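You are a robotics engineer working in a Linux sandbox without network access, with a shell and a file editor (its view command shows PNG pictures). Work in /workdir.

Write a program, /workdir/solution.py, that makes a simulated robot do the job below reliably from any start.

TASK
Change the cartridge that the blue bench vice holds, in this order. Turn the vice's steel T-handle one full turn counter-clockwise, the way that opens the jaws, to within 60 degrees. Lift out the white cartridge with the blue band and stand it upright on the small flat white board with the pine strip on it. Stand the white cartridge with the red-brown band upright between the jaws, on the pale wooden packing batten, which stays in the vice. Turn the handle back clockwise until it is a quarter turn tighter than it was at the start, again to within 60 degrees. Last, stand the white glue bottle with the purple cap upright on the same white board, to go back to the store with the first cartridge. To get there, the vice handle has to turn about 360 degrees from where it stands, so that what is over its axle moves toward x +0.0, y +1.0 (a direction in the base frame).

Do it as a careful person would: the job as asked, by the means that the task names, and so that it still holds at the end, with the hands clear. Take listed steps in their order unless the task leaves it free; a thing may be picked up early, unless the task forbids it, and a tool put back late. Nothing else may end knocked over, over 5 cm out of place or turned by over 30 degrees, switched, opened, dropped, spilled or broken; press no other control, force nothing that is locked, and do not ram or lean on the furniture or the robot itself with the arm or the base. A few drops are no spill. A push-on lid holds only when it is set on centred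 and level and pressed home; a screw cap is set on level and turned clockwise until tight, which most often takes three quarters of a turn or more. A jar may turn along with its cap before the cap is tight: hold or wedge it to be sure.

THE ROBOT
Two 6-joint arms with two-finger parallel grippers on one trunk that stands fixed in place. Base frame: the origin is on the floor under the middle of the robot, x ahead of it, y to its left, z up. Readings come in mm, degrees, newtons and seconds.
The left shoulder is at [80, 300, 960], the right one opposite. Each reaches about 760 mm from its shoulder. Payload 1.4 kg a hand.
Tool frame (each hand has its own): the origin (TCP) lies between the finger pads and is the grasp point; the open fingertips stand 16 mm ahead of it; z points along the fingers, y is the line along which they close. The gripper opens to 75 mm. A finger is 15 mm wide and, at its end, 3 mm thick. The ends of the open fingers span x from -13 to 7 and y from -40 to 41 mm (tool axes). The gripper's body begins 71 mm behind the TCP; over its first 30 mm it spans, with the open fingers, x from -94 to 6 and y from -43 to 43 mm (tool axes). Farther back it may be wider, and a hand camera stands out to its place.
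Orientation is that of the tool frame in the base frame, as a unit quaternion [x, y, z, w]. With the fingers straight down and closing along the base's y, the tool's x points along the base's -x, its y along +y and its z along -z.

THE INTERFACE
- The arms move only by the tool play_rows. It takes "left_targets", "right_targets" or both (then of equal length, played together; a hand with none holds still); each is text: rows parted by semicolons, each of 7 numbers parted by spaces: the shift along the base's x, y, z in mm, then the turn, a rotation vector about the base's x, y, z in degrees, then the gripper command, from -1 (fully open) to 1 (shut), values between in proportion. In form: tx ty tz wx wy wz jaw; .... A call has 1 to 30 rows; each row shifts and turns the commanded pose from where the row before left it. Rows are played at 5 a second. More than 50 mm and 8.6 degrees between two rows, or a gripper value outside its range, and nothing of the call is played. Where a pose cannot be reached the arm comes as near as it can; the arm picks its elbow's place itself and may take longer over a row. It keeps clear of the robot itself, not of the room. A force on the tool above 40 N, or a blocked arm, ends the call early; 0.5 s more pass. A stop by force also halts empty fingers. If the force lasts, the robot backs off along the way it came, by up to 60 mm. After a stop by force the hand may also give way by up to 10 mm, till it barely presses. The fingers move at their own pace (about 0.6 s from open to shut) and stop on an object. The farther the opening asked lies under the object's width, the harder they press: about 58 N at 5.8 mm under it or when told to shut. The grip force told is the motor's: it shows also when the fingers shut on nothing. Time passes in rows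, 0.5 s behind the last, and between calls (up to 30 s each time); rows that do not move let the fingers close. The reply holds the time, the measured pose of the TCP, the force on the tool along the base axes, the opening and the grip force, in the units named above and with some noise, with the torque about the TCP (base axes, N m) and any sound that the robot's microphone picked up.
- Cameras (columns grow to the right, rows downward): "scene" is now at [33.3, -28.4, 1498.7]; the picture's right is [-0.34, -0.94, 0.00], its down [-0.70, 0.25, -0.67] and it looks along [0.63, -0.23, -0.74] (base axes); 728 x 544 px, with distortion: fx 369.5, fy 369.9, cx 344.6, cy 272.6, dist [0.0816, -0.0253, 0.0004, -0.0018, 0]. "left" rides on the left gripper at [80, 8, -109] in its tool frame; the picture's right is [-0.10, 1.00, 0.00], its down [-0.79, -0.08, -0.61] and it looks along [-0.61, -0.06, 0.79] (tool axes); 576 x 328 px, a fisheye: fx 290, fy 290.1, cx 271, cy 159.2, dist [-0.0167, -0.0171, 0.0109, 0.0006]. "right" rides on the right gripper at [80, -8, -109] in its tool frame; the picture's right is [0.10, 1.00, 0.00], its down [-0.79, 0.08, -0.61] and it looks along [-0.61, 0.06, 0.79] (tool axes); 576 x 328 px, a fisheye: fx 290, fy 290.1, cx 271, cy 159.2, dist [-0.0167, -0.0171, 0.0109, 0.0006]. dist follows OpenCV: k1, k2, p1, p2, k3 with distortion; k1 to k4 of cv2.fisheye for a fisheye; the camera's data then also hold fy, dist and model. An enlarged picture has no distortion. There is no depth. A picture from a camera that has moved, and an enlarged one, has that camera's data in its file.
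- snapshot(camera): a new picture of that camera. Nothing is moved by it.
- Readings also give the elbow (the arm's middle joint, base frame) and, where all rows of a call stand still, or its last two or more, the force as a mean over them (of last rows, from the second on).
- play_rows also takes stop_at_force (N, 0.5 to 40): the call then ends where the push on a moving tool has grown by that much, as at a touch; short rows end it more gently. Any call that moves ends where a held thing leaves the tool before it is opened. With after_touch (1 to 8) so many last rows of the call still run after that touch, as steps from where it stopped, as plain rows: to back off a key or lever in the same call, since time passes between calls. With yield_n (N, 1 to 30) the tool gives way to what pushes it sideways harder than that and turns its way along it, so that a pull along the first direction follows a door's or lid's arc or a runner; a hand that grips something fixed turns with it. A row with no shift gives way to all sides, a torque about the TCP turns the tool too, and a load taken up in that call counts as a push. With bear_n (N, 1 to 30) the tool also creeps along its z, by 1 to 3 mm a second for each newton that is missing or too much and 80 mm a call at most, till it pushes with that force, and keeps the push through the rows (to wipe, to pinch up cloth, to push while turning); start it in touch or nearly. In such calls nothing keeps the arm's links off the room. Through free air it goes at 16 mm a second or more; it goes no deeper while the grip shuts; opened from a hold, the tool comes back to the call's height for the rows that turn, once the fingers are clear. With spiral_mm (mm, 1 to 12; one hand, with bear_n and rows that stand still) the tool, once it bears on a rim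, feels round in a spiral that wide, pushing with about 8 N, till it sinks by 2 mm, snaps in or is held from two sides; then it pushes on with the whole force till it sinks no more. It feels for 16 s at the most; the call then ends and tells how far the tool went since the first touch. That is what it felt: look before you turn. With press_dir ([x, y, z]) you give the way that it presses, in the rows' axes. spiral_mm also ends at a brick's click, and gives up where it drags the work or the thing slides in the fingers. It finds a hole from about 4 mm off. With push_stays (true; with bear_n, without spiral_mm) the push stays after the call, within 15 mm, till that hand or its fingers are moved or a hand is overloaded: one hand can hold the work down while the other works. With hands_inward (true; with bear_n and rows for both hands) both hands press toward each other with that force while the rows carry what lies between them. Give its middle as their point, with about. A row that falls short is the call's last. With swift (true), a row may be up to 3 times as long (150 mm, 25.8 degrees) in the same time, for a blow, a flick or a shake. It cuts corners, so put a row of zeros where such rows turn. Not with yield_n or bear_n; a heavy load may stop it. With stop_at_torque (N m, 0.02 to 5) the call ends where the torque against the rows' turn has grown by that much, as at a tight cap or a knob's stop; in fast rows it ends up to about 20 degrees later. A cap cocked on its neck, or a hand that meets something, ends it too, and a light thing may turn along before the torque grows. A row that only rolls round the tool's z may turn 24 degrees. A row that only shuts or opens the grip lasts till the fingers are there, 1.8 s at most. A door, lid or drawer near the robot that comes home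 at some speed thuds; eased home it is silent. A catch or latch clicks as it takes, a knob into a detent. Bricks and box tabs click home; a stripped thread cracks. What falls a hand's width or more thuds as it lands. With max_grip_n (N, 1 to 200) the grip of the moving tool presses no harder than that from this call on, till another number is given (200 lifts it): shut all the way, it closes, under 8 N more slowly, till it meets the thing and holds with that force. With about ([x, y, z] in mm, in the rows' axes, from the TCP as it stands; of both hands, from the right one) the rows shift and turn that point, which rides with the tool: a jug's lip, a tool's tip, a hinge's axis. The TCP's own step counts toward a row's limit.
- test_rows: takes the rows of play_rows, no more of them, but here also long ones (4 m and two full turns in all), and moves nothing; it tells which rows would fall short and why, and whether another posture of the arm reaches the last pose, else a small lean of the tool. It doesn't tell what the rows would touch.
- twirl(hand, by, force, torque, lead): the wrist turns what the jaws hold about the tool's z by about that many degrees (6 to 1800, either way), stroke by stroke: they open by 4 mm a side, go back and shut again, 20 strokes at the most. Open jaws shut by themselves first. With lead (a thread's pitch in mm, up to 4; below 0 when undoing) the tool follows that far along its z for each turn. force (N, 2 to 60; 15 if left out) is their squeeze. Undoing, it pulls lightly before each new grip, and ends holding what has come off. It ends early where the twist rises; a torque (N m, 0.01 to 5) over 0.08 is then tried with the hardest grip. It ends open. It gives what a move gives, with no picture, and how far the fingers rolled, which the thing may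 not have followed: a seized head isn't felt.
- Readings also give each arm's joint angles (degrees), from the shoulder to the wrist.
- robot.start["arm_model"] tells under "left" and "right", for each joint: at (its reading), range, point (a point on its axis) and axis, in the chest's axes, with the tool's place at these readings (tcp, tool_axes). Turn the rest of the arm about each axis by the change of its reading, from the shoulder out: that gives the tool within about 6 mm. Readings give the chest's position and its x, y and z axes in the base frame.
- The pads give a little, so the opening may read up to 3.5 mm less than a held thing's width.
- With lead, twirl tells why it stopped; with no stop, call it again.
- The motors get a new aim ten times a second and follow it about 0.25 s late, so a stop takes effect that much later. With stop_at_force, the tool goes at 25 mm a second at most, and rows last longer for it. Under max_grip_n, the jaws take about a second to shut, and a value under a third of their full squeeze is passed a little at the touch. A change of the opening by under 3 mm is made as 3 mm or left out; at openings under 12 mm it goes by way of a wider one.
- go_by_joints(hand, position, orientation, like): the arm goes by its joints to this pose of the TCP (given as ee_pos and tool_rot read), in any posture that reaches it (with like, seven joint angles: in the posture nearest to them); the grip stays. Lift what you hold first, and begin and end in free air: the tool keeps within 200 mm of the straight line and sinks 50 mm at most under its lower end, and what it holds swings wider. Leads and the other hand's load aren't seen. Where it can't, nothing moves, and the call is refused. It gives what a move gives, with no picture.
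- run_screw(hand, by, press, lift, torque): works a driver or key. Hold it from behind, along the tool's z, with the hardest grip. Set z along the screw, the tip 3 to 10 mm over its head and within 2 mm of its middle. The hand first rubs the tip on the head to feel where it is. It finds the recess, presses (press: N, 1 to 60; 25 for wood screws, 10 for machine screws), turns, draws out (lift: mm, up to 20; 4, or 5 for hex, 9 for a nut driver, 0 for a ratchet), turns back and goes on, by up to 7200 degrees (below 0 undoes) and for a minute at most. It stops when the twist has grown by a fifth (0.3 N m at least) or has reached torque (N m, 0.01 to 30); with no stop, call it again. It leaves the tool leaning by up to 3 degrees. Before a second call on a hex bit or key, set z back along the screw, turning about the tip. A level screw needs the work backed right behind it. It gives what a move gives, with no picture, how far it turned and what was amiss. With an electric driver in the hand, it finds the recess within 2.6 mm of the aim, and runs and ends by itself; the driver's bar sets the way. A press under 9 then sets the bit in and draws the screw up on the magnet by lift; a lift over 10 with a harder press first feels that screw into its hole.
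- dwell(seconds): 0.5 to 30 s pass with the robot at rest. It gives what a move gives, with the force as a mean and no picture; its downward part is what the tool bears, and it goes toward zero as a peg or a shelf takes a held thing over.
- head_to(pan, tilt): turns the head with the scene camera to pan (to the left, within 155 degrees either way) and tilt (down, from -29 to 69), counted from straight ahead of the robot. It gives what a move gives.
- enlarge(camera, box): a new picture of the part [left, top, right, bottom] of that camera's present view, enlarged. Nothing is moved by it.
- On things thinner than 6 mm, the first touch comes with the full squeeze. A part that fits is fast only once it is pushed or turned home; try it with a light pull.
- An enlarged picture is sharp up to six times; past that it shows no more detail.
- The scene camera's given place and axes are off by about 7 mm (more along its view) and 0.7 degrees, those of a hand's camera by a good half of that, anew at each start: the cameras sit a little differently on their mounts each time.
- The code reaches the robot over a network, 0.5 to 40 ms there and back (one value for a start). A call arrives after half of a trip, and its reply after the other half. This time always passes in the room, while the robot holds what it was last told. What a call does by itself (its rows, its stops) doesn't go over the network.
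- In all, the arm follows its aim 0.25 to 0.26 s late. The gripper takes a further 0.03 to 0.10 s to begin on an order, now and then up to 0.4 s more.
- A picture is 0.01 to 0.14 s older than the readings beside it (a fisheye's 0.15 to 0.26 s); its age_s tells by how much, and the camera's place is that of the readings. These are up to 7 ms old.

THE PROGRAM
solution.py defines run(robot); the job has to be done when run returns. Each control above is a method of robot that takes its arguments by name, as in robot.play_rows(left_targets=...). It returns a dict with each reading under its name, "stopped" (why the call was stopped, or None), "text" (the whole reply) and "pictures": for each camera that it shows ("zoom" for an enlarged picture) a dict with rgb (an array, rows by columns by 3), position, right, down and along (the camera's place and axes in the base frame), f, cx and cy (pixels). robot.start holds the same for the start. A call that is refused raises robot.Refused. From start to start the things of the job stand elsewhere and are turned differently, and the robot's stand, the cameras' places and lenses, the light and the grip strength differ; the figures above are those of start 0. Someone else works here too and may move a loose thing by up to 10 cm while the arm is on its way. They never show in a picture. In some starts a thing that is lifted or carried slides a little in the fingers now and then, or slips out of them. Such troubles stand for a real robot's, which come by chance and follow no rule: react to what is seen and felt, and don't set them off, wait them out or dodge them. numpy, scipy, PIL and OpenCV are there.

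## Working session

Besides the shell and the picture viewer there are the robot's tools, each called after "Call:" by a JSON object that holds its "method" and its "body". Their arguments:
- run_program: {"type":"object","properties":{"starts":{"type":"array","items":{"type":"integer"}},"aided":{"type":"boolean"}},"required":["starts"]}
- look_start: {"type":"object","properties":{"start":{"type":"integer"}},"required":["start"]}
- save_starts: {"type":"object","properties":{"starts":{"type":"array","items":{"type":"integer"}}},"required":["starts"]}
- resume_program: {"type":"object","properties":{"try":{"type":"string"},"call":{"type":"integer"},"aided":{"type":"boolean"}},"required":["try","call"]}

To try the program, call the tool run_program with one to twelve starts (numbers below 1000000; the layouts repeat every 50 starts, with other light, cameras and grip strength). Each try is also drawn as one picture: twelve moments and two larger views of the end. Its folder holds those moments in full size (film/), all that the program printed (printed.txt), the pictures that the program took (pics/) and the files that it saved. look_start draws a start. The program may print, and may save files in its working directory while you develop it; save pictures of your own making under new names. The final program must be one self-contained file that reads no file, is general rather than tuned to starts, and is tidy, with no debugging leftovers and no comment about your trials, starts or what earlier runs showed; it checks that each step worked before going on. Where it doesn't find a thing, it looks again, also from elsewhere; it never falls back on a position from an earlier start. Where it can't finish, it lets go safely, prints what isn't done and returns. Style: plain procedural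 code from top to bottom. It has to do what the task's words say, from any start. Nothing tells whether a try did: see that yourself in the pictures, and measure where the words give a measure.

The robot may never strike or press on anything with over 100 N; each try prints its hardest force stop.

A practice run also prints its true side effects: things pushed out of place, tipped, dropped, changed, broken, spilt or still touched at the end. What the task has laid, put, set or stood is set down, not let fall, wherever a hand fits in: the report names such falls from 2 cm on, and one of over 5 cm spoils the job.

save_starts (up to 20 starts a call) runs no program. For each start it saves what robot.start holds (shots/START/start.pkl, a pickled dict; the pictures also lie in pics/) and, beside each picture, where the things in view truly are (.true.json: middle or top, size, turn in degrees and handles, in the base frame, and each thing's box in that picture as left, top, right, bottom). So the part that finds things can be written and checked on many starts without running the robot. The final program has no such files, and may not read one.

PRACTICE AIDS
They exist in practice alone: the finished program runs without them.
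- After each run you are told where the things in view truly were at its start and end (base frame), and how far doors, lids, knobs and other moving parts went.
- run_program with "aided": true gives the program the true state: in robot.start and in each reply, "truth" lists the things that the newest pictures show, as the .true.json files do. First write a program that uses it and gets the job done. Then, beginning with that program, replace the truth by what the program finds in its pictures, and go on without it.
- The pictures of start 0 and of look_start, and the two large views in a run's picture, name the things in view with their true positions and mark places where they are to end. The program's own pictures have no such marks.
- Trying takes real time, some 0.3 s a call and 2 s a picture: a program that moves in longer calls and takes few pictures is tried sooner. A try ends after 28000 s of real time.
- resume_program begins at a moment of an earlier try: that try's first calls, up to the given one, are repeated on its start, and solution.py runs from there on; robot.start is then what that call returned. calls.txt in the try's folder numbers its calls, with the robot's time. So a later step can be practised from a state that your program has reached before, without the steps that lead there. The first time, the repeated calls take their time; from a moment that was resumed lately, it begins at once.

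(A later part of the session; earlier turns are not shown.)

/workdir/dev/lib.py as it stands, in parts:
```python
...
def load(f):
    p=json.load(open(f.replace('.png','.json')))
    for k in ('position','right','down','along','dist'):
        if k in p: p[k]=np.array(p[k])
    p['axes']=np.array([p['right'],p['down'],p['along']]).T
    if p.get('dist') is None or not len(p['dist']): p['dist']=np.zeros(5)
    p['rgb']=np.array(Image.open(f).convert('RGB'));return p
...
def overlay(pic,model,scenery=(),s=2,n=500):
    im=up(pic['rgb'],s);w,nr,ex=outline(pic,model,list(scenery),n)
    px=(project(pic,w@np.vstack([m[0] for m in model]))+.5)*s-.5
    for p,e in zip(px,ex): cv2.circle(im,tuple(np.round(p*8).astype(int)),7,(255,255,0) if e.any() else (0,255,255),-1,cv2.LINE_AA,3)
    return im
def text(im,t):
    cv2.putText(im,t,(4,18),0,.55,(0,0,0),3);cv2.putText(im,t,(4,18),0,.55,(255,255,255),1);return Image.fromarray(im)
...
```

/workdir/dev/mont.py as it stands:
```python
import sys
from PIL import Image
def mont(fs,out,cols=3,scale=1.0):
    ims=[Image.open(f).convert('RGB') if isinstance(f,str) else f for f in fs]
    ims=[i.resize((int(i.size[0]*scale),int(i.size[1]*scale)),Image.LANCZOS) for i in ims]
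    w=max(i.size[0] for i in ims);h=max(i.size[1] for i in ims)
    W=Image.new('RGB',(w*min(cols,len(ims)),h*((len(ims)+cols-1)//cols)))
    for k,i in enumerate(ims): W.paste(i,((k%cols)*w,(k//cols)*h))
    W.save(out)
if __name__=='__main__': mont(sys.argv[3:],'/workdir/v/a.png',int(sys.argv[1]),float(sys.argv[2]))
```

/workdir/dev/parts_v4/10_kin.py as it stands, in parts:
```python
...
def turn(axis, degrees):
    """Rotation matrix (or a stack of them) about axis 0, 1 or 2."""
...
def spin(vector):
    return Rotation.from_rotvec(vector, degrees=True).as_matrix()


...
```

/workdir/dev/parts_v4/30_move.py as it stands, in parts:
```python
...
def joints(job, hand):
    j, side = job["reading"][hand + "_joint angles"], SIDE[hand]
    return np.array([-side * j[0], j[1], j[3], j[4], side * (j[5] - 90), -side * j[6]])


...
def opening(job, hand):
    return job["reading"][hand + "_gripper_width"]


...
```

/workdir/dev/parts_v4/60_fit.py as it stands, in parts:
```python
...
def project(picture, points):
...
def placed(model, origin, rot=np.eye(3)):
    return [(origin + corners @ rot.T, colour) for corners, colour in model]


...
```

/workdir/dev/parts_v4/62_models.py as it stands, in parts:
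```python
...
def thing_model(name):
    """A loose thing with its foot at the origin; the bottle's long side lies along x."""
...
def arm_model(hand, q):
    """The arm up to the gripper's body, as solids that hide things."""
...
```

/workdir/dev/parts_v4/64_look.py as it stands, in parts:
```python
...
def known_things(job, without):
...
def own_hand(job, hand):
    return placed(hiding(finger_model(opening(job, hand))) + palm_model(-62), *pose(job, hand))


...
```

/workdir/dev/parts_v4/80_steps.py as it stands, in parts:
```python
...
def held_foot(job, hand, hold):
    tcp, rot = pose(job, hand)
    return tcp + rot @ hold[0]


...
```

View /workdir/v/a.png

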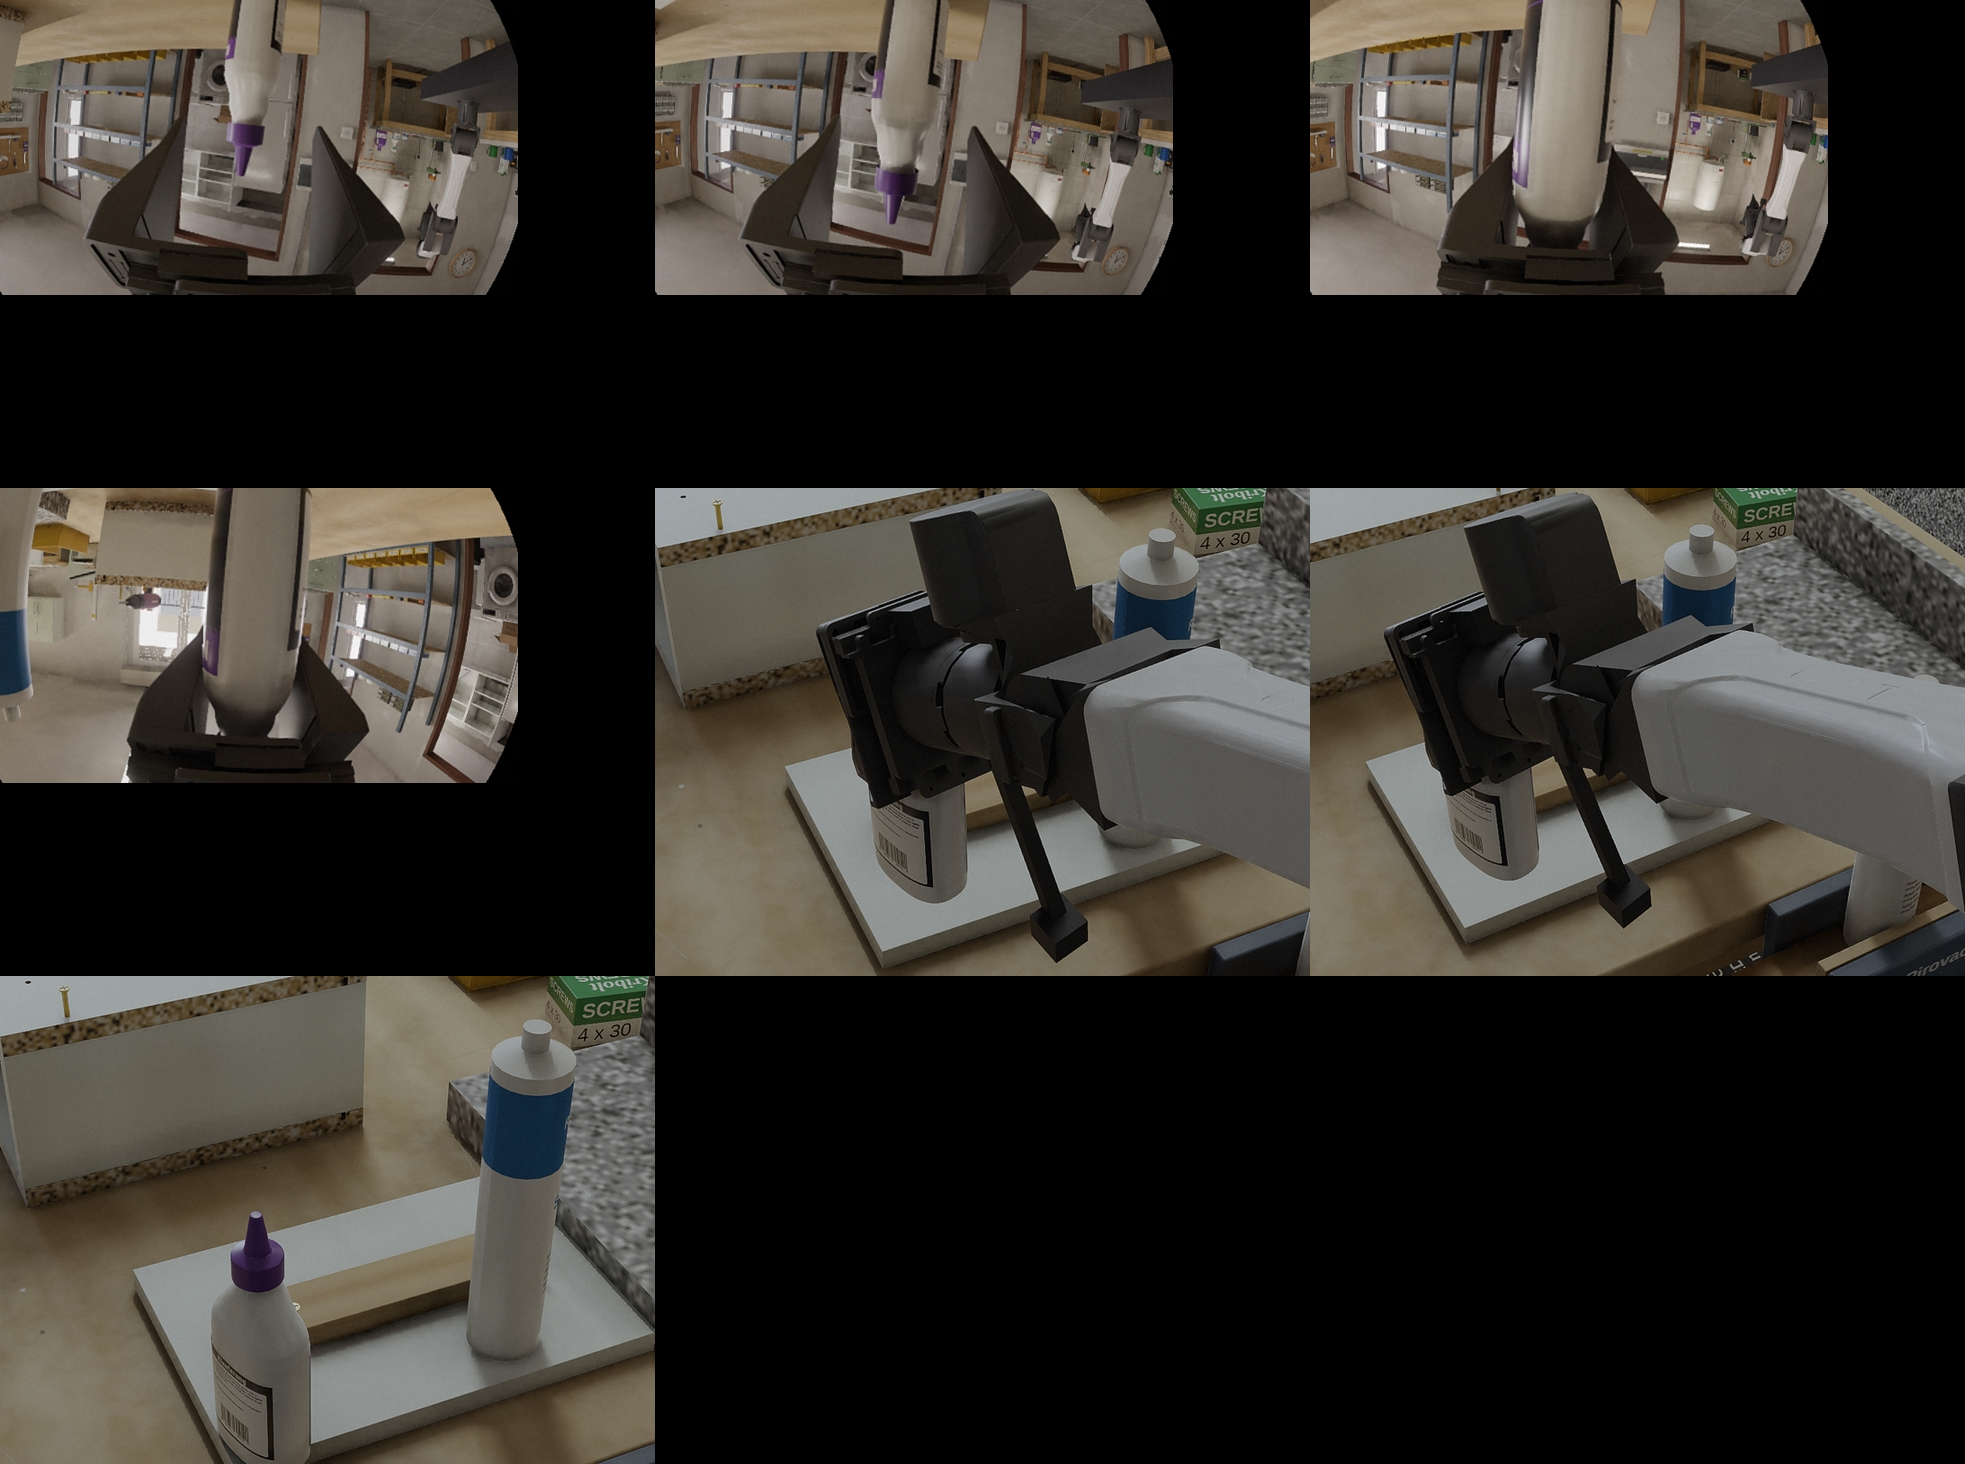

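```bash
cd /workdir; cat > dev/t33.py <<'E'
import sys,re,glob,numpy as np
def vs(l): return [np.array([float(x) for x in m.split()]) for m in re.findall(r'\[([-\d. e]+)\]',l)]
name=sys.argv[1]
for d in sorted(glob.glob(sys.argv[2])):
    try: L=open(d+'/notes.txt').read().split('\n')
    except: continue
    held=None;spr=False
    for l in L:
        w=l.split()
        if len(w)<3: continue
        if w[1]=='carry' and w[2]==name: goal=vs(l)[0];yaw=float(w[-3]);held=None;offs=[]
        if w[1]=='held' and w[3]==name: held=l;offs=[]
        if held and w[1:3]==['stands','off']: offs.append(vs(l)[0])
        if held and w[1]=='spring': spr=True
        if held and spr and w[1:3]==['stands',name]:
            f,p=vs(l)[:2];e=(f+[p[0],p[1],0]-goal)[:2];h=vs(held)
            print(d[5:],w[0],'err',e.round(),'|%.0f|'%np.linalg.norm(e),'before',h[0].round(),'fit',h[1].round(),held.split()[-1],'off',[o.round().tolist() for o in offs],w[-1])
            held=None;spr=False
E
python3 dev/t33.py bottle 'runs/05[2-6]_start*' | cut -c1-200
```

```text
052_start140 363 err [0. 1.] |1| before [12.  4.  5.] fit [14. -7.  5. -1.  0.] 0.66 off [[-2.0, -1.0, 0.0]] True
052_start141 395 err [-13.  -5.] |14| before [10. 14. 14.] fit [ 6.  5. 15. -2. -1.] 0.64 off [[-2.0, -0.0, 1.0]] True
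052_start146 264 err [-4. -6.] |7| before [-4. -8. 10.] fit [ -3. -11.  14.  -1.   0.] 0.68 off [[-2.0, 1.0, -3.0]] True
052_start190 303 err [-1. -3.] |4| before [-15.   1.   5.] fit [-18.  -2.   2.   1.   2.] 0.61 off [[1.0, -1.0, 4.0]] True
052_start191 442 err [-15.  -9.] |17| before [15. 18. 19.] fit [15. 18. 19.  0.  0.] 0.00 off [[13.0, -5.0, 12.0], [-4.0, 1.0, -3.0]] False
052_start40 325 err [-8. -6.] |10| before [5. 2. 5.] fit [ -3. -10.   4.   2.  -0.] 0.57 off [[-2.0, -0.0, 1.0]] True
052_start41 438 err [-10.  -6.] |11| before [18.  2. 15.] fit [ 14. -13.  14.  -1.  -0.] 0.65 off [[-2.0, -1.0, 2.0]] True
052_start46 289 err [-8. -2.] |8| before [ 18. -16.  11.] fit [ 17. -21.  15.   0.   1.] 0.59 off [[-4.0, 1.0, -2.0]] True
053_start106 293 err [-1. -5.] |5| before [ -0. -11.   2.] fit [ 1. -7. 12. -0. -2.] 0.54 off [[-4.0, 3.0, -10.0], [-2.0, 0.0, -0.0]] True
053_start142 294 err [-6.  2.] |7| before [ 8. -0.  6.] fit [ 9.  2.  4. -2. -1.] 0.64 off [[-3.0, 0.0, -2.0]] True
053_start143 322 err [ 0. -1.] |1| before [13. -4. 17.] fit [14. -0. 24.  3.  2.] 0.50 off [[-4.0, -1.0, -6.0], [-1.0, 0.0, -0.0]] True
053_start144 369 err [ 4. -7.] |8| before [16. 18. -8.] fit [ 21.  -6. -14.  -2.  -1.] 0.49 off [[-2.0, -2.0, 2.0]] True
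053_start145 367 err [ 6. -2.] |6| before [2. 7. 6.] fit [11.  2.  6. -1.  5.] 0.62 off [[2.0, -2.0, 4.0]] True
053_start147 289 err [-4. -3.] |5| before [15. -9.  5.] fit [14. -7.  8. -1. -0.] 0.58 off [[-7.0, 4.0, -6.0], [-1.0, -1.0, -0.0]] True
053_start148 332 err [ 8. -2.] |8| before [ 2. -5.  5.] fit [ 4. -7.  4. -0.  5.] 0.58 off [[2.0, -0.0, 1.0]] True
053_start149 342 err [-1.  0.] |1| before [12. 22. -4.] fit [13.  9. -1.  2.  2.] 0.66 off [[-9.0, 0.0, -9.0], [-4.0, 0.0, -0.0]] True
053_start191 413 err [-16.  -7.] |17| before [ 3.  5. 13.] fit [ 0. -6. 20. -4. -1.] 0.64 off [[-3.0, -0.0, -1.0]] True
053_start241 482 err [-15.  -7.] |17| before [ 0. -6. 17.] fit [ -8. -20.  18.  -2.  -1.] 0.69 off [[-2.0, 0.0, -1.0]] True
053_start291 440 err [ 1. -0.] |1| before [-6.  1. 14.] fit [-7. -1. 23. -2. -0.] 0.56 off [[-5.0, 0.0, -7.0], [-1.0, 0.0, -0.0]] True
053_start87 310 err [-1. -2.] |2| before [ 4.  5. 13.] fit [ 3.  7. 21. -1.  1.] 0.62 off [[-8.0, 0.0, -8.0], [-3.0, -1.0, -0.0]] True
054_start142 333 err [ 0. -2.] |2| before [ 9. -1.  6.] fit [11.  3. 11. -0. -0.] 0.60 off [[-6.0, 0.0, -5.0], [-2.0, -1.0, -0.0]] True
054_start143 271 err [ 1. -1.] |2| before [15. -4. 18.] fit [15.  1. 26.  2.  0.] 0.63 off [[-5.0, -0.0, -7.0], [-1.0, 1.0, 0.0]] True
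054_start150 276 err [-7.  4.] |8| before [ 9. 16.  8.] fit [17.  7. 16. -2. -1.] 0.57 off [[-3.0, -0.0, -4.0]] True
054_start151 334 err [-0.  0.] |1| before [ -5. -11.   1.] fit [-11. -16.   0.   3.   1.] 0.53 off [[-6.0, -1.0, -6.0], [-2.0, -0.0, 0.0]] True
054_start152 369 err [-9. 12.] |15| before [8. 9. 5.] fit [ 9. -4. 13.  1. -0.] 0.38 off [[-6.0, 2.0, -5.0], [-1.0, -1.0, 1.0]] True
054_start153 299 err [-2. -1.] |3| before [ 8. 11.  4.] fit [ 3.  2. 12.  1.  1.] 0.61 off [[-8.0, 1.0, -8.0], [-3.0, 1.0, -1.0]] True
054_start154 289 err [-11.   6.] |13| before [2. 9. 0.] fit [ 3. -3. 18.  2.  0.] 0.36 off [[5.0, -0.0, 9.0], [-2.0, -1.0, 2.0]] True
054_start155 271 err [-9.  7.] |12| before [13. 14. -7.] fit [ 5.  3. -4. -3.  0.] 0.34 off [[-3.0, -2.0, -2.0]] True
054_start156 275 err [-1. -6.] |6| before [  0. -13.   1.] fit [  2. -12.   6.  -1.   0.] 0.52 off [[-3.0, 1.0, -6.0], [-0.0, -1.0, -0.0]] True
054_start157 261 err [-2. -1.] |3| before [14. -3.  7.] fit [ 7. -6. 12.  2.  2.] 0.65 off [[-5.0, 2.0, -4.0], [-3.0, -0.0, -0.0]] True
054_start158 273 err [-8.  9.] |12| before [-0.  7. -2.] fit [-11.   0.   7.   2.  -3.] 0.62 off [[-4.0, 1.0, -3.0]] True
054_start159 261 err [-3. -0.] |3| before [-5.  3.  9.] fit [-3.  6. 15. -3.  3.] 0.43 off [[-3.0, -0.0, -5.0]] True
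055_start160 265 err [ 1. -2.] |2| before [-2.  3.  9.] fit [-11.   7.  21.  -3.   0.] 0.58 off [[-12.0, -2.0, -14.0], [-2.0, -1.0, -1.0]] True
055_start161 286 err [0. 6.] |6| before [16. -8. 15.] fit [16. -8. 15.  0.  0.] 0.00 off [[-1.0, 0.0, 0.0]] True
055_start162 281 err [ 2. -2.] |3| before [-2. 19.  2.] fit [-3. 20.  8. -1.  1.] 0.46 off [[-7.0, -0.0, -7.0], [-1.0, -0.0, -1.0]] True
055_start163 361 err [-26.  -3.] |26| before [ -9. -21.  13.] fit [-2.  5. 19. -2.  0.] 0.13 off [[-1.0, 0.0, 2.0]] False
055_start164 313 err [-0. -2.] |2| before [  4. -11.  -2.] fit [-0.  0. -4.  2.  0.] 0.71 off [[-5.0, 1.0, -4.0], [-2.0, 0.0, -0.0]] True
055_start165 349 err [-9. -1.] |9| before [ 9. -0. 10.] fit [10. -6. 24.  1.  2.] 0.63 off [[-3.0, -0.0, -5.0]] True
055_start166 275 err [-12.  -5.] |13| before [ 7. -2.  5.] fit [-1. -6.  8.  2. -2.] 0.50 off [[-4.0, -1.0, -2.0]] True
055_start167 284 err [-5.  0.] |5| before [26.  4. -6.] fit [18.  1.  1. -1. -1.] 0.46 off [[-0.0, 1.0, -4.0]] True
055_start168 261 err [-3. 14.] |14| before [ 1. 10.  7.] fit [-2. 19.  3.  0.  0.] 0.86 off [[1.0, 2.0, 2.0]] True
055_start169 294 err [-4. -4.] |6| before [  6. -13.   1.] fit [  4. -16.   5.   1.   2.] 0.59 off [[-3.0, 0.0, -3.0]] True
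055_start170 318 err [0. 1.] |1| before [14. -6. 12.] fit [  2. -13.  16.  -0.  -1.] 0.53 off [[-7.0, 2.0, -9.0], [-2.0, -0.0, -0.0]] True
055_start171 355 err [1. 9.] |9| before [ 3. 11.  5.] fit [-4.  7.  8.  9. -3.] 0.34 off [[-2.0, 1.0, -2.0]] True
056_start163 319 err [-2. -3.] |4| before [-11. -22.  12.] fit [-15. -26.  13.   1.   1.] 0.57 off [[-4.0, 0.0, -1.0]] True
056_start172 333 err [-3. -6.] |7| before [ 17. -13.   2.] fit [16. -4.  9. -0.  1.] 0.51 off [[-7.0, -0.0, -7.0], [-3.0, -0.0, -0.0]] True
056_start173 474 err [ 0. -2.] |2| before [ 2.  3. -0.] fit [ 3. -4. -4. -2. -1.] 0.54 off [[3.0, -1.0, 6.0], [-1.0, 1.0, 1.0]] True
056_start174 304 err [ 0. -2.] |3| before [8. 8. 6.] fit [ 5.  7. 12.  1.  0.] 0.59 off [[-7.0, -0.0, -7.0], [-2.0, -0.0, -0.0]] True
056_start175 327 err [-4. -4.] |6| before [-5. -5.  0.] fit [-12.  -8.  -3.  -1.  -0.] 0.58 off [[0.0, -1.0, 4.0]] True
056_start176 276 err [-20.  18.] |27| before [ 2. 19.  4.] fit [22.  3. 10.  2.  5.] 0.60 off [[-0.0, 0.0, 2.0]] True
056_start177 278 err [ 6. -3.] |6| before [10.  7. -6.] fit [ 18.   6. -10.  -0.   2.] 0.50 off [[1.0, -0.0, 4.0]] True
056_start178 291 err [-2. -5.] |5| before [-2.  4. -2.] fit [-11. -16. -12.  -0.   4.] 0.13 off [[-2.0, -2.0, -1.0]] True
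056_start179 265 err [-2. -7.] |7| before [1. 3. 9.] fit [ 1.  4. 15. -3.  2.] 0.45 off [[-7.0, 0.0, -6.0], [-2.0, 0.0, -0.0]] True
056_start180 345 err [4. 4.] |6| before [  4. -10.  14.] fit [ -3. -18.   6.  -1.   4.] 0.40 off [[-3.0, -1.0, -1.0]] True
056_start181 405 err [-2. -2.] |3| before [14. 10. 12.] fit [13.  1.  9. -0.  1.] 0.62 off [[4.0, 0.0, 5.0]] True
056_start182 313 err [-2. -3.] |4| before [11. -9. 16.] fit [  7. -10.  20.   0.  -1.] 0.63 off [[-11.0, 2.0, -7.0], [-3.0, 0.0, -0.0]] True
```

```bash
cd /workdir; cat dev/sl.py; cat dev/dbg.py; cat parts/60_fit.py
```

```text
from lib import *
def slides(d):
    L=pickle.load(open(d+'/log.pkl','rb'));N=pickle.load(open(d+'/notes.pkl','rb'))
    pitch=None
    for i,a in N:
        if a[0] in LOOSE and isinstance(a[1],dict): pitch=a[1]['pitch'];h=a[1]['hand']
        if a[0]=='slide':
            r=[e[2] for e in L[:i] if 'time_s' in e[2]][-1];job={**L[i-1][4],'reading':r};tcp,rot=pose(job,h)
            files=glob.glob(f'{d}/pics/*_{h}.png')
            f=min((np.linalg.norm(np.array(json.load(open(f[:-3]+'json'))['position'])-(tcp+rot@[80,8*SIDE[h],-109])),f) for f in files)[1]
            pic=load(f);pic['position']=pic['position']+rot@job['mount'][h]
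            yield i,h,a[1],job,pic,pitch,a[2],a[3]
def builder(job,h,name,pitch):
    tcp,rot=pose(job,h);upright,grip = rot @ aim(0.0, pitch).T, CARTRIDGE["grip"]
    hanging = placed(thing_model(name), -grip * UP)
    return lambda p: placed(placed(hanging, p[:3], spin([p[3], p[4], 0])), tcp + rot @ CARTRIDGE["pinch"], upright)
if __name__=='__main__':
    ims=[]
    for i,h,n,job,pic,pitch,p,q in slides(sys.argv[1]):
        if n!='red': continue
        b=builder(job,h,n,pitch)
        p2,q2=best_fit(pic,b,[(-10,0,-42,0,0)],(6, 1.5, 7, 1.5, 2), own_hand(job, h), HAND_BLURS)
        print(i,p,q,p2,q2)
        ims.append(text(overlay(pic,b(p),own_hand(job,h),s=1.1,n=300),f'{i} {p.round()} {q:.2f}'))
    mont(ims,'v/a.png',3,1)

import pickle,time
LOG=[];NOTES=[]
np.set_printoptions(precision=1,suppress=True,linewidth=200)
def fmt(x):
    if isinstance(x,(float,np.floating)): return '%.2f'%x
    if isinstance(x,tuple) and len(x) and all(isinstance(y,(int,float,np.floating)) for y in x): return str(np.array(x,float))
    return str(x)
def note(*a):
    NOTES.append((len(LOG),a))
    with open('notes.txt','a') as f: f.write('%d '%len(LOG)+' '.join(fmt(x) for x in a)+'\n')
_act=act
def act(job,control,**k):
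    r=_act(job,control,**k)
    state={a:(dict(b) if isinstance(b,dict) else b) for a,b in job.items() if a not in('robot','reading')}
    LOG.append((control,k,{a:b for a,b in r.items() if a!='pictures'},None,state))
    if r.get('stopped'): note('STOP',r['stopped'])
    if r.get('sound') or 'thud' in r.get('text',''): note('SOUND',[l for l in r['text'].split('\n') if 'sound' in l.lower() or 'thud' in l])
    return r
_run=run
def run(robot):
    t0=time.process_time()
    try: _run(robot)
    finally:
        note('cpu',time.process_time()-t0);pickle.dump(LOG,open('log.pkl','wb'));pickle.dump(NOTES,open('notes.pkl','wb'))


# ---------------------------------------------------------------- fitting outlines to pictures
# A model is a list of convex solids, each (corners, colour). Its outline is moved till it lies on edges of the
# picture that have the expected change of colour. A solid whose colour is None only hides what lies behind it.

WHITE, STEEL, BLACK, PINE, GREY = (200, 200, 200), (130, 128, 125), (30, 30, 32), (190, 150, 95), (130, 125, 118)
VICE_BLUE, BAND_BLUE, BAND_RED, PURPLE = (60, 74, 100), (30, 105, 165), (160, 62, 32), (95, 50, 140)


def project(picture, points):
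    (x, y, z), k = np.moveaxis((points - picture["position"]) @ picture["axes"], -1, 0), picture["dist"]
    if picture.get("model") == "fisheye":
        off_axis = np.sqrt(x * x + y * y + 1e-9)
        angle = np.arctan2(off_axis, z)
        t2 = angle * angle
        scale = angle * (1 + t2 * (k[0] + t2 * (k[1] + t2 * (k[2] + t2 * k[3])))) / off_axis
        a, b = x * scale, y * scale
    else:
        a, b = x / np.maximum(z, 1), y / np.maximum(z, 1)
        r2 = np.minimum(a * a + b * b, 2.5)
        scale = 1 + r2 * (k[0] + r2 * (k[1] + r2 * k[4])) + 2 * k[2] * b + 2 * k[3] * a
        a, b = a * scale + k[3] * r2, b * scale + k[2] * r2
    return np.stack([picture["f"] * a + picture["cx"], picture.get("fy", picture["f"]) * b + picture["cy"]], -1)


def on_level(picture, pixel, height):
    """The point at a height that a picture shows at a pixel."""
    lens = np.array([[picture["f"], 0, picture["cx"]], [0, picture.get("fy", picture["f"]), picture["cy"]], [0, 0, 1.0]])
    undistort = cv2.fisheye.undistortPoints if picture.get("model") == "fisheye" else cv2.undistortPoints
    ray = picture["axes"] @ np.append(undistort(np.array([[pixel]], float), lens, picture["dist"]), 1)
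    return picture["position"] + ray * (height - picture["position"][2]) / min(ray[2], -0.01)


def tones(rgb):
    """Brightness, blue against red and green against both, on scales that a colour cast only shifts."""
    r, g, b = np.moveaxis(np.log(np.asarray(rgb, np.float32) + 14), -1, 0)
    return np.stack([0.2 * (r + g + b), b - r, 1.5 * g - 0.75 * (r + b)], -1)


def slab(low, high, bevel=0.0):
    signs = np.indices((2, 2, 2)).reshape(3, -1).T * 2 - 1
    middle, half = np.add(high, low) / 2, np.subtract(high, low) / 2
    return np.vstack([middle + signs * (half - cut) for cut in (bevel * (1 - np.eye(3)) if bevel else [0.0])])


def lathe(*profile):
    """Corners of a round solid about the z axis from pairs of height and radius."""
    around = turn(2, np.arange(0.0, 360.0, 22.5))[:, :, 0]
    return np.vstack([radius * around + height * UP for height, radius in profile])


def hiding(model):
    return [(corners, None) for corners, _ in model]


def placed(model, origin, rot=np.eye(3)):
    return [(origin + corners @ rot.T, colour) for corners, colour in model]


def first_hit(eye, points, solids):
    """Number of the solid that the ray from the eye through each point meets first, or -1."""
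    rays, depths = unit(points - eye), np.full((len(solids) + 1, len(points)), 1e5)
    for number, (corners, _) in enumerate(solids):
        look = unit(corners.mean(0) - eye)
        near = rays @ look > (unit(corners - eye) @ look).min()
        if near.any():
            planes = ConvexHull(corners).equations
            slope = planes[:, :3] @ rays[near].T + 1e-9
            depth = -(planes[:, :3] @ eye + planes[:, 3])[:, None] / slope
            enters, leaves = np.where(slope < 0, depth, 0).max(0), np.where(slope > 0, depth, np.inf).min(0)
            depths[number + 1, near] = np.where(enters < leaves, enters, 1e5)
    return depths.argmin(0) - 1


def outline(picture, model, scenery, count):
    """Points on the model's visible outline, as weights of its corners, with their normals in the picture and
    the change of tones to be expected there (zero where any change will do)."""
    eye, corners = picture["position"], np.vstack([solid[0] for solid in model])
    pieces, first = [], 0
    for number, (own, colour) in enumerate(model):
        look = unit(own.mean(0) - eye)
        across = unit(np.cross(look, [0.3, 0.5, 0.8]))
        flat = (own - eye) @ np.array([across, np.cross(look, across)]).T / np.maximum((own - eye) @ look, 5)[:, None]
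        rim = first + cv2.convexHull(np.float32(1000 * flat), returnPoints=False).ravel()
        pieces += [(a, b, number) for a, b in zip(rim, np.roll(rim, -1)) if colour]
        first += len(own)
    a, b, owner = np.array(pieces).T
    ends = np.cumsum(np.linalg.norm(np.cross(unit(corners[a] - eye), unit(corners[b] - eye)), axis=1))
    at = np.interp((np.arange(4 * count) + 0.5) / (4 * count) * ends[-1], np.append(0, ends), np.arange(len(ends) + 1))
    a, b, owner, share = a[at.astype(int)], b[at.astype(int)], owner[at.astype(int)], (at % 1)[:, None]
    points = (1 - share) * corners[a] + share * corners[b]
    outward = unit(np.cross(corners[b] - corners[a], points - eye))
    pixels, solids = project(picture, points), model + scenery
    inside, outside = first_hit(eye, points - 0.7 * outward, solids), first_hit(eye, points + 1.5 * outward, solids)
    colours = [colour for _, colour in solids] + [GREY]
    known, shades = np.array([colour is not None for colour in colours]), tones([colour or GREY for colour in colours])
    expected = shades[inside] - shades[outside]
    seen = (inside == owner) & known[outside] & (expected.any(1) | (outside >= len(model)))
    seen &= np.all((pixels > 3) & (pixels < np.array(picture["rgb"].shape[1::-1]) - 4), 1)
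    keep = np.flatnonzero(seen)[np.linspace(0, seen.sum() - 1, min(seen.sum(), count)).astype(int)]
    index = np.arange(len(corners))
    weights = (1 - share[keep]) * (index == a[keep, None]) + share[keep] * (index == b[keep, None])
    normals = unit(project(picture, points + outward) - pixels)
    expected = unit(expected) * (np.linalg.norm(expected, axis=1, keepdims=True) > 0.2)
    return weights, normals[keep], expected[keep]


def edge_match(image, blur, pixels, normals, expected):
    """How well the image of tones fits the outline at pixels (point, place, 2), from about -1 to 1."""
    nx, ny = np.float32(normals.T[..., None])
    signed = strength = texture = 0
    for tone, wanted in zip(cv2.split(cv2.GaussianBlur(image, (0, 0), blur)), np.float32(expected.T[..., None])):
        gx, gy = (cv2.remap(cv2.Sobel(tone, cv2.CV_32F, *order, scale=blur / 8), np.float32(pixels), None, cv2.INTER_LINEAR)
                  for order in ((1, 0), (0, 1)))
        across = gx * nx + gy * ny
        signed, strength, texture = signed - across * wanted, strength + across ** 2, texture + (gy * nx - gx * ny) ** 2
    unsigned = np.sqrt(strength) * np.float32(np.where(expected.any(1), 0.25, 1))[:, None]
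    match = np.maximum(signed, unsigned) - 0.7 * np.sqrt(texture)
    return match / (np.abs(match) + 0.035)


def fit(picture, build, start, spread, scenery=(), blurs=(5.0, 2.5, 1.2)):
    """The parameters near start for which the model build(parameters) matches best, and how well (0 to 1).

    The scenery is solids that stay where they are."""
    rng, image = np.random.default_rng(3), tones(picture["rgb"])
    start, spread = np.array(start, float), np.array(spread, float)
    herd, best, quality = rng.normal(size=(4000, len(start))), np.zeros(len(start)), 0.0
    for blur in blurs:
        weights, normals, expected = outline(picture, build(start + best * spread), list(scenery), int(300 / blur ** 0.5))
        if len(weights) < 20:
            return start, 0.0
        pixels = np.array([project(picture, weights @ np.vstack([solid[0] for solid in build(start + step * spread)]))
                           for step in best + np.vstack([0 * best, 0.05 * np.eye(len(best))])])
        cell, centre = 0.5 * blur, best
        motion = np.float32((pixels[1:] - pixels[0]) / 0.05 / cell).reshape(len(best), -1)
        reach = int(np.clip(np.percentile(np.abs((herd[:300] - centre) @ motion), 98) + 4, 8, 30))
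        window = cell * (np.indices((2 * reach + 1,) * 2).reshape(2, -1).T - reach)
        table = edge_match(image, blur, pixels[0][:, None] + window, normals, expected)
        for _ in range(7):
            cells = np.clip(np.float32(herd - centre) @ motion + reach + 0.5, 0, 2 * reach).astype(np.int32)
            places = cells[:, ::2] * (2 * reach + 1) + cells[:, 1::2]
            match = table.take(places + len(window) * np.arange(len(table))).mean(1)
            order = np.argsort(0.003 * np.sum(herd ** 2, 1) - match)
            elite, quality = herd[order[:60]], match[order[0]]
            best, (one, two, three) = elite[0], elite[rng.integers(len(elite), size=(3, 1200))]
            herd = np.vstack([elite, one + rng.uniform(0.1, 0.8, (len(one), 1)) * (two - three)
                              + rng.normal(size=one.shape) * 0.2 * (elite.std(0) + 0.03 * blur)])
    return start + best * spread, float(quality)
```

```bash
cd /workdir; cat > dev/hb.py <<'E'
from lib import *
def helds(d,want='bottle'):
    L=pickle.load(open(d+'/log.pkl','rb'));N=pickle.load(open(d+'/notes.pkl','rb'))
    zooms=sorted(glob.glob(d+'/pics/*_zoom.png'));en=[i for i,e in enumerate(L) if e[0]=='enlarge']
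    for k,(i,a) in enumerate(N):
        if a[0]=='carry': goal,yaw=a[2],a[3]
        if a[0]=='hover': hold,foot=a[3],a[4]
        if a[0]=='held' and a[2]==want:
            r=[e[2] for e in L[:i] if 'time_s' in e[2]][-1];job={**L[i-1][4],'reading':r}
            pic=load(zooms[en.index(i-1)]);pic['position']=pic['position']+job['mount']['scene']
            rest=[b for j,b in N[k:]];sp=[n for n,b in enumerate(rest) if b[0]=='spring'][0]
            st=[b for b in rest[sp:] if b[:2]==('stands',want)][0]
            isp=N[k+sp][0];r2=[e[2] for e in L[:isp-1] if 'time_s' in e[2]][-1]
            end=held_foot({'reading':r2},a[1],hold)
            true=end-(st[2]+[st[3][0],st[3][1],0])
            yield dict(i=i,hand=a[1],job=job,pic=pic,hold=hold,foot=foot,yaw=yaw,before=a[3],p=a[4],q=a[5],true=true,ok=st[-1],L=L,N=N)
if __name__=='__main__':
    ims=[]
    for d in sys.argv[1:]:
        c=list(helds('runs/'+d))[-1];job,h,p=c['job'],c['hand'],c['p']
        around = known_things(job,'bottle') + placed(arm_model(h, joints(job, h)) + own_hand(job, h), -c['before'])
        model = placed(thing_model('bottle'), np.zeros(3), turn(2, c['yaw'] + 90 * (opening(job,h)>58)))
        print(d,c['before'],p,round(c['q'],2),'true',c['true'],opening(job,h))
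        im=overlay(c['pic'],placed(model,c['foot']-p[:3],spin([p[3],p[4],0])),around,s=1.5,n=200)
        u=(project(c['pic'],np.array([c['foot']-c['true']]))[0]*1.5).astype(int);cv2.circle(im,tuple(u),4,(255,0,0),-1)
        u=(project(c['pic'],np.array([c['foot']-p[:3]]))[0]*1.5).astype(int);cv2.circle(im,tuple(u),4,(0,255,0),-1)
        x,y=np.clip(u-[250,380],0,[im.shape[1]-500,im.shape[0]-500])
        ims.append(text(np.ascontiguousarray((255*(im[y:y+500,x:x+500]/255.)**.7).astype(np.uint8)),d))
    mont(ims,'v/a.png',3,1)
E
python3 dev/hb.py 056_start176 053_start191 053_start241 052_start141 055_start168 055_start166
```

```text
Traceback (most recent call last):
  File "/workdir/dev/hb.py", line 20, in <module>
    c=list(helds('runs/'+d))[-1];job,h,p=c['job'],c['hand'],c['p']
      ~~~~^^^^^^^^^^^^^^^^^^
  File "/workdir/dev/hb.py", line 11, in helds
    rest=[b for j,b in N[k:]];sp=[n for n,b in enumerate(rest) if b[0]=='spring'][0]
                                 ~~~~~~~~~~~~~~~~~~~~~~~~~~~~~~~~~~~~~~~~~~~~~~~~^^^
IndexError: list index out of range
```

View /workdir/v/a.png

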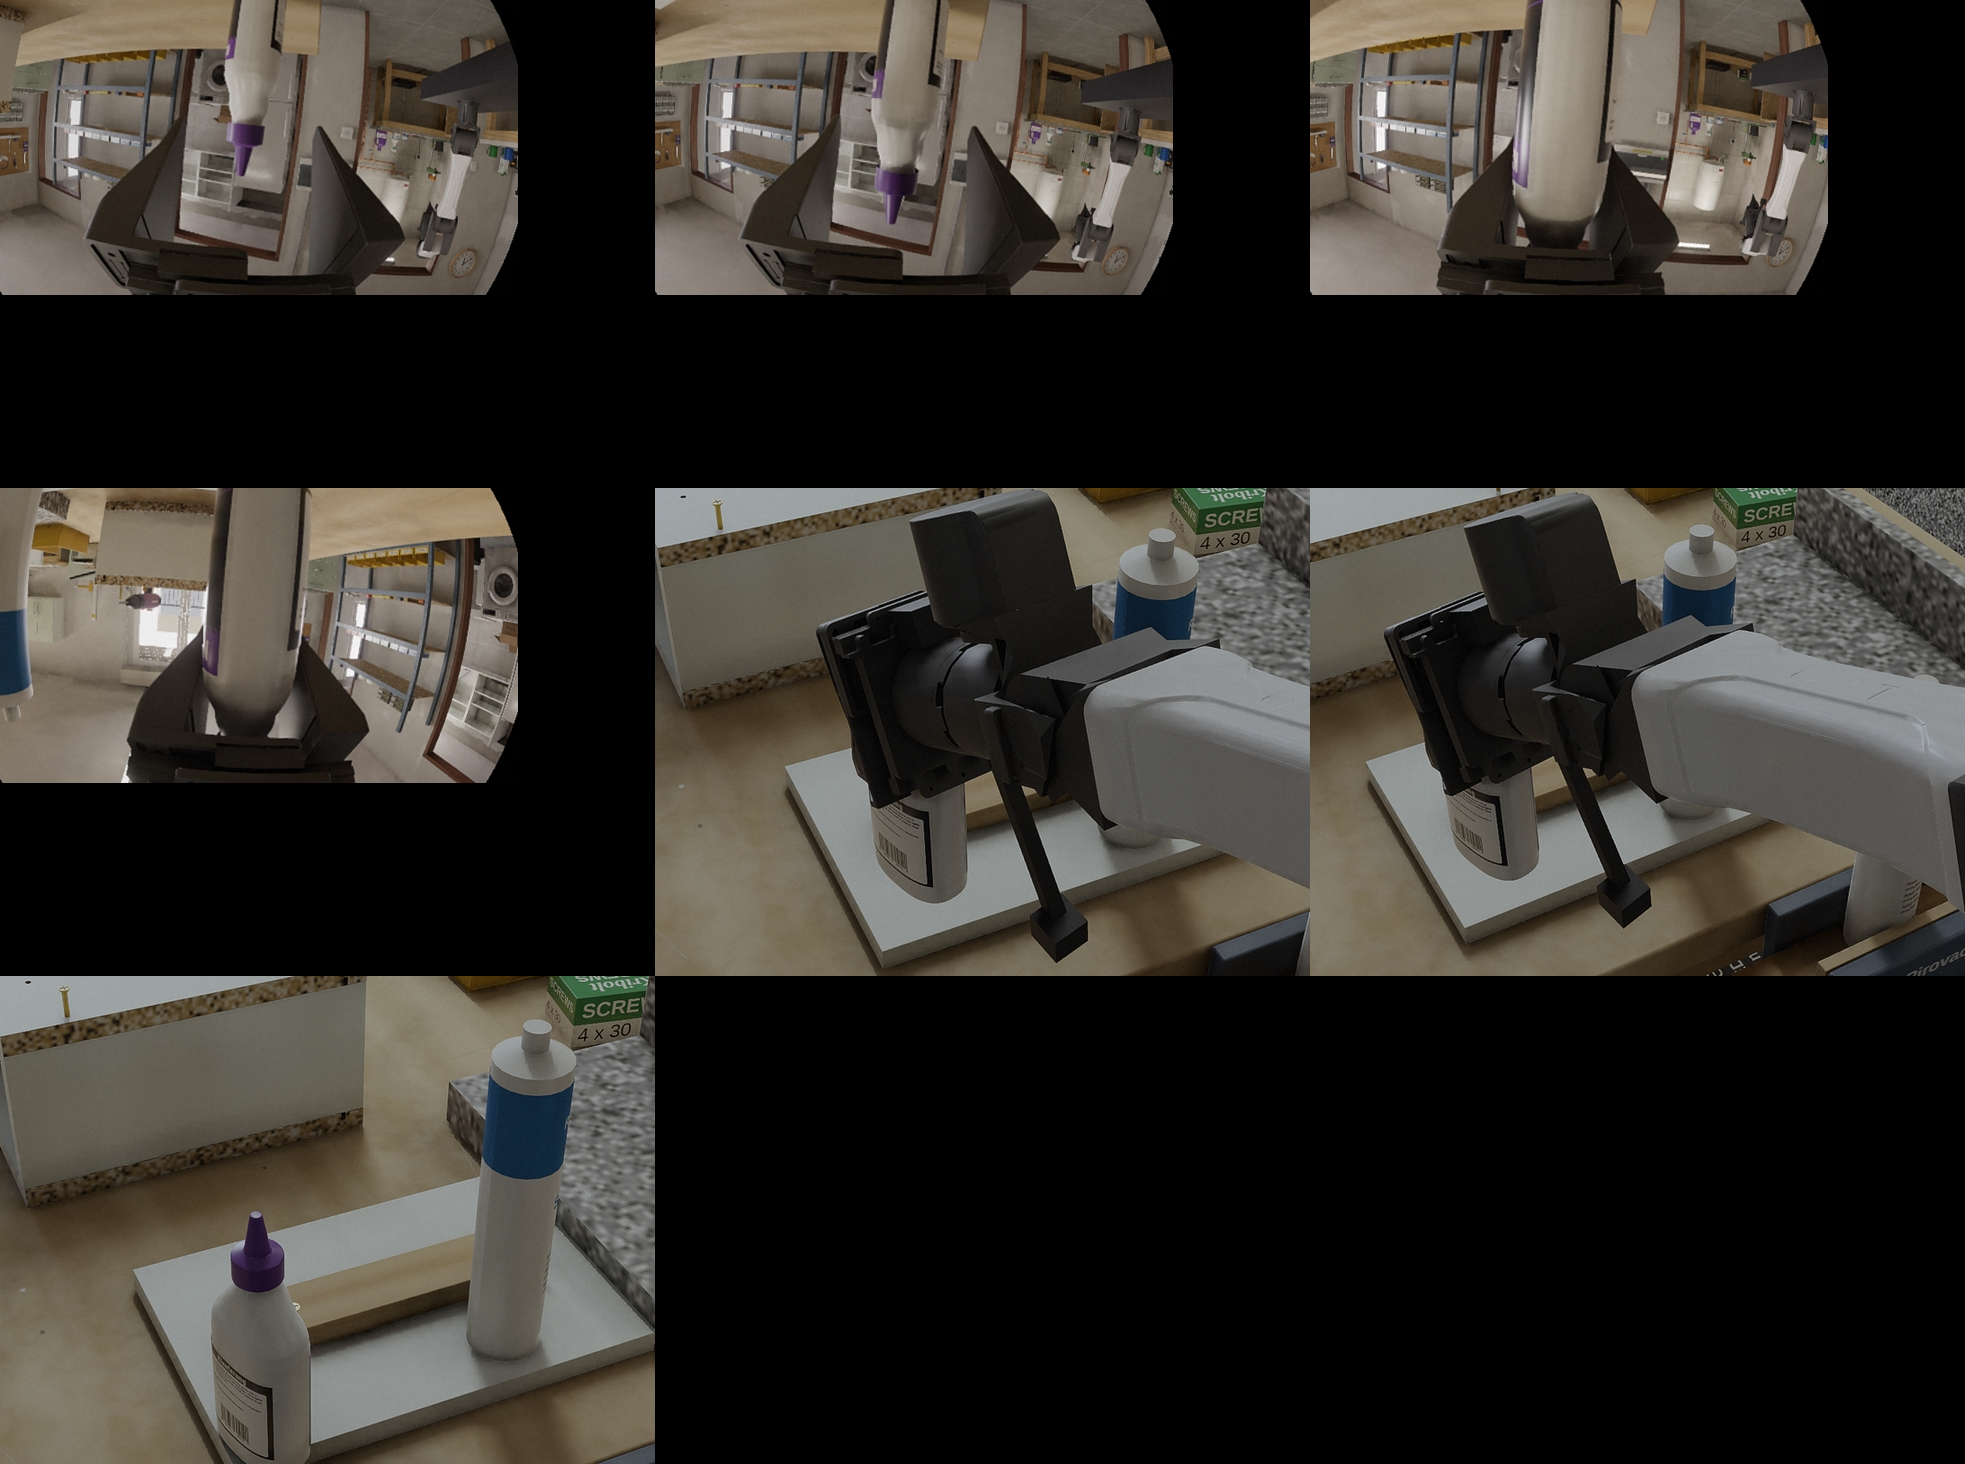

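```bash
cd /workdir; sed -i "s/N=pickle.load(open(d+'\/notes.pkl','rb'))/N=[(i,(str(a[0]).strip(),*a[1:])) for i,a in pickle.load(open(d+'\/notes.pkl','rb'))]/" dev/hb.py; python3 dev/hb.py 056_start176 053_start191 053_start241 052_start141 055_start168 055_start166 && echo ok
```

```text
056_start176 [ 2.1 18.9  4.2] [21.9  3.2 10.2  1.6  5. ] 0.6 true [21.7  1.1  5.7] 37.8
053_start191 [ 3.1  5.3 13.3] [ 0.5 -5.8 20.  -3.5 -0.7] 0.64 true [13.8  0.4 19.3] 38.6
053_start241 [ 0.5 -6.1 17. ] [ -7.7 -20.2  18.3  -2.5  -0.9] 0.69 true [  6.1 -12.6  17.5] 39.2
052_start141 [10.  13.9 14.2] [ 6.1  4.8 15.3 -2.3 -0.6] 0.64 true [17.5 10.  16.7] 39.3
055_start168 [1.  9.7 6.8] [-1.8 18.8  2.9  0.5  0.1] 0.86 true [1.3 7.4 4.7] 50.4
055_start166 [ 6.6 -1.5  5.2] [-1.1 -5.6  7.6  1.8 -2.2] 0.5 true [ 7.  -1.3  5.9] 48.2
ok
```

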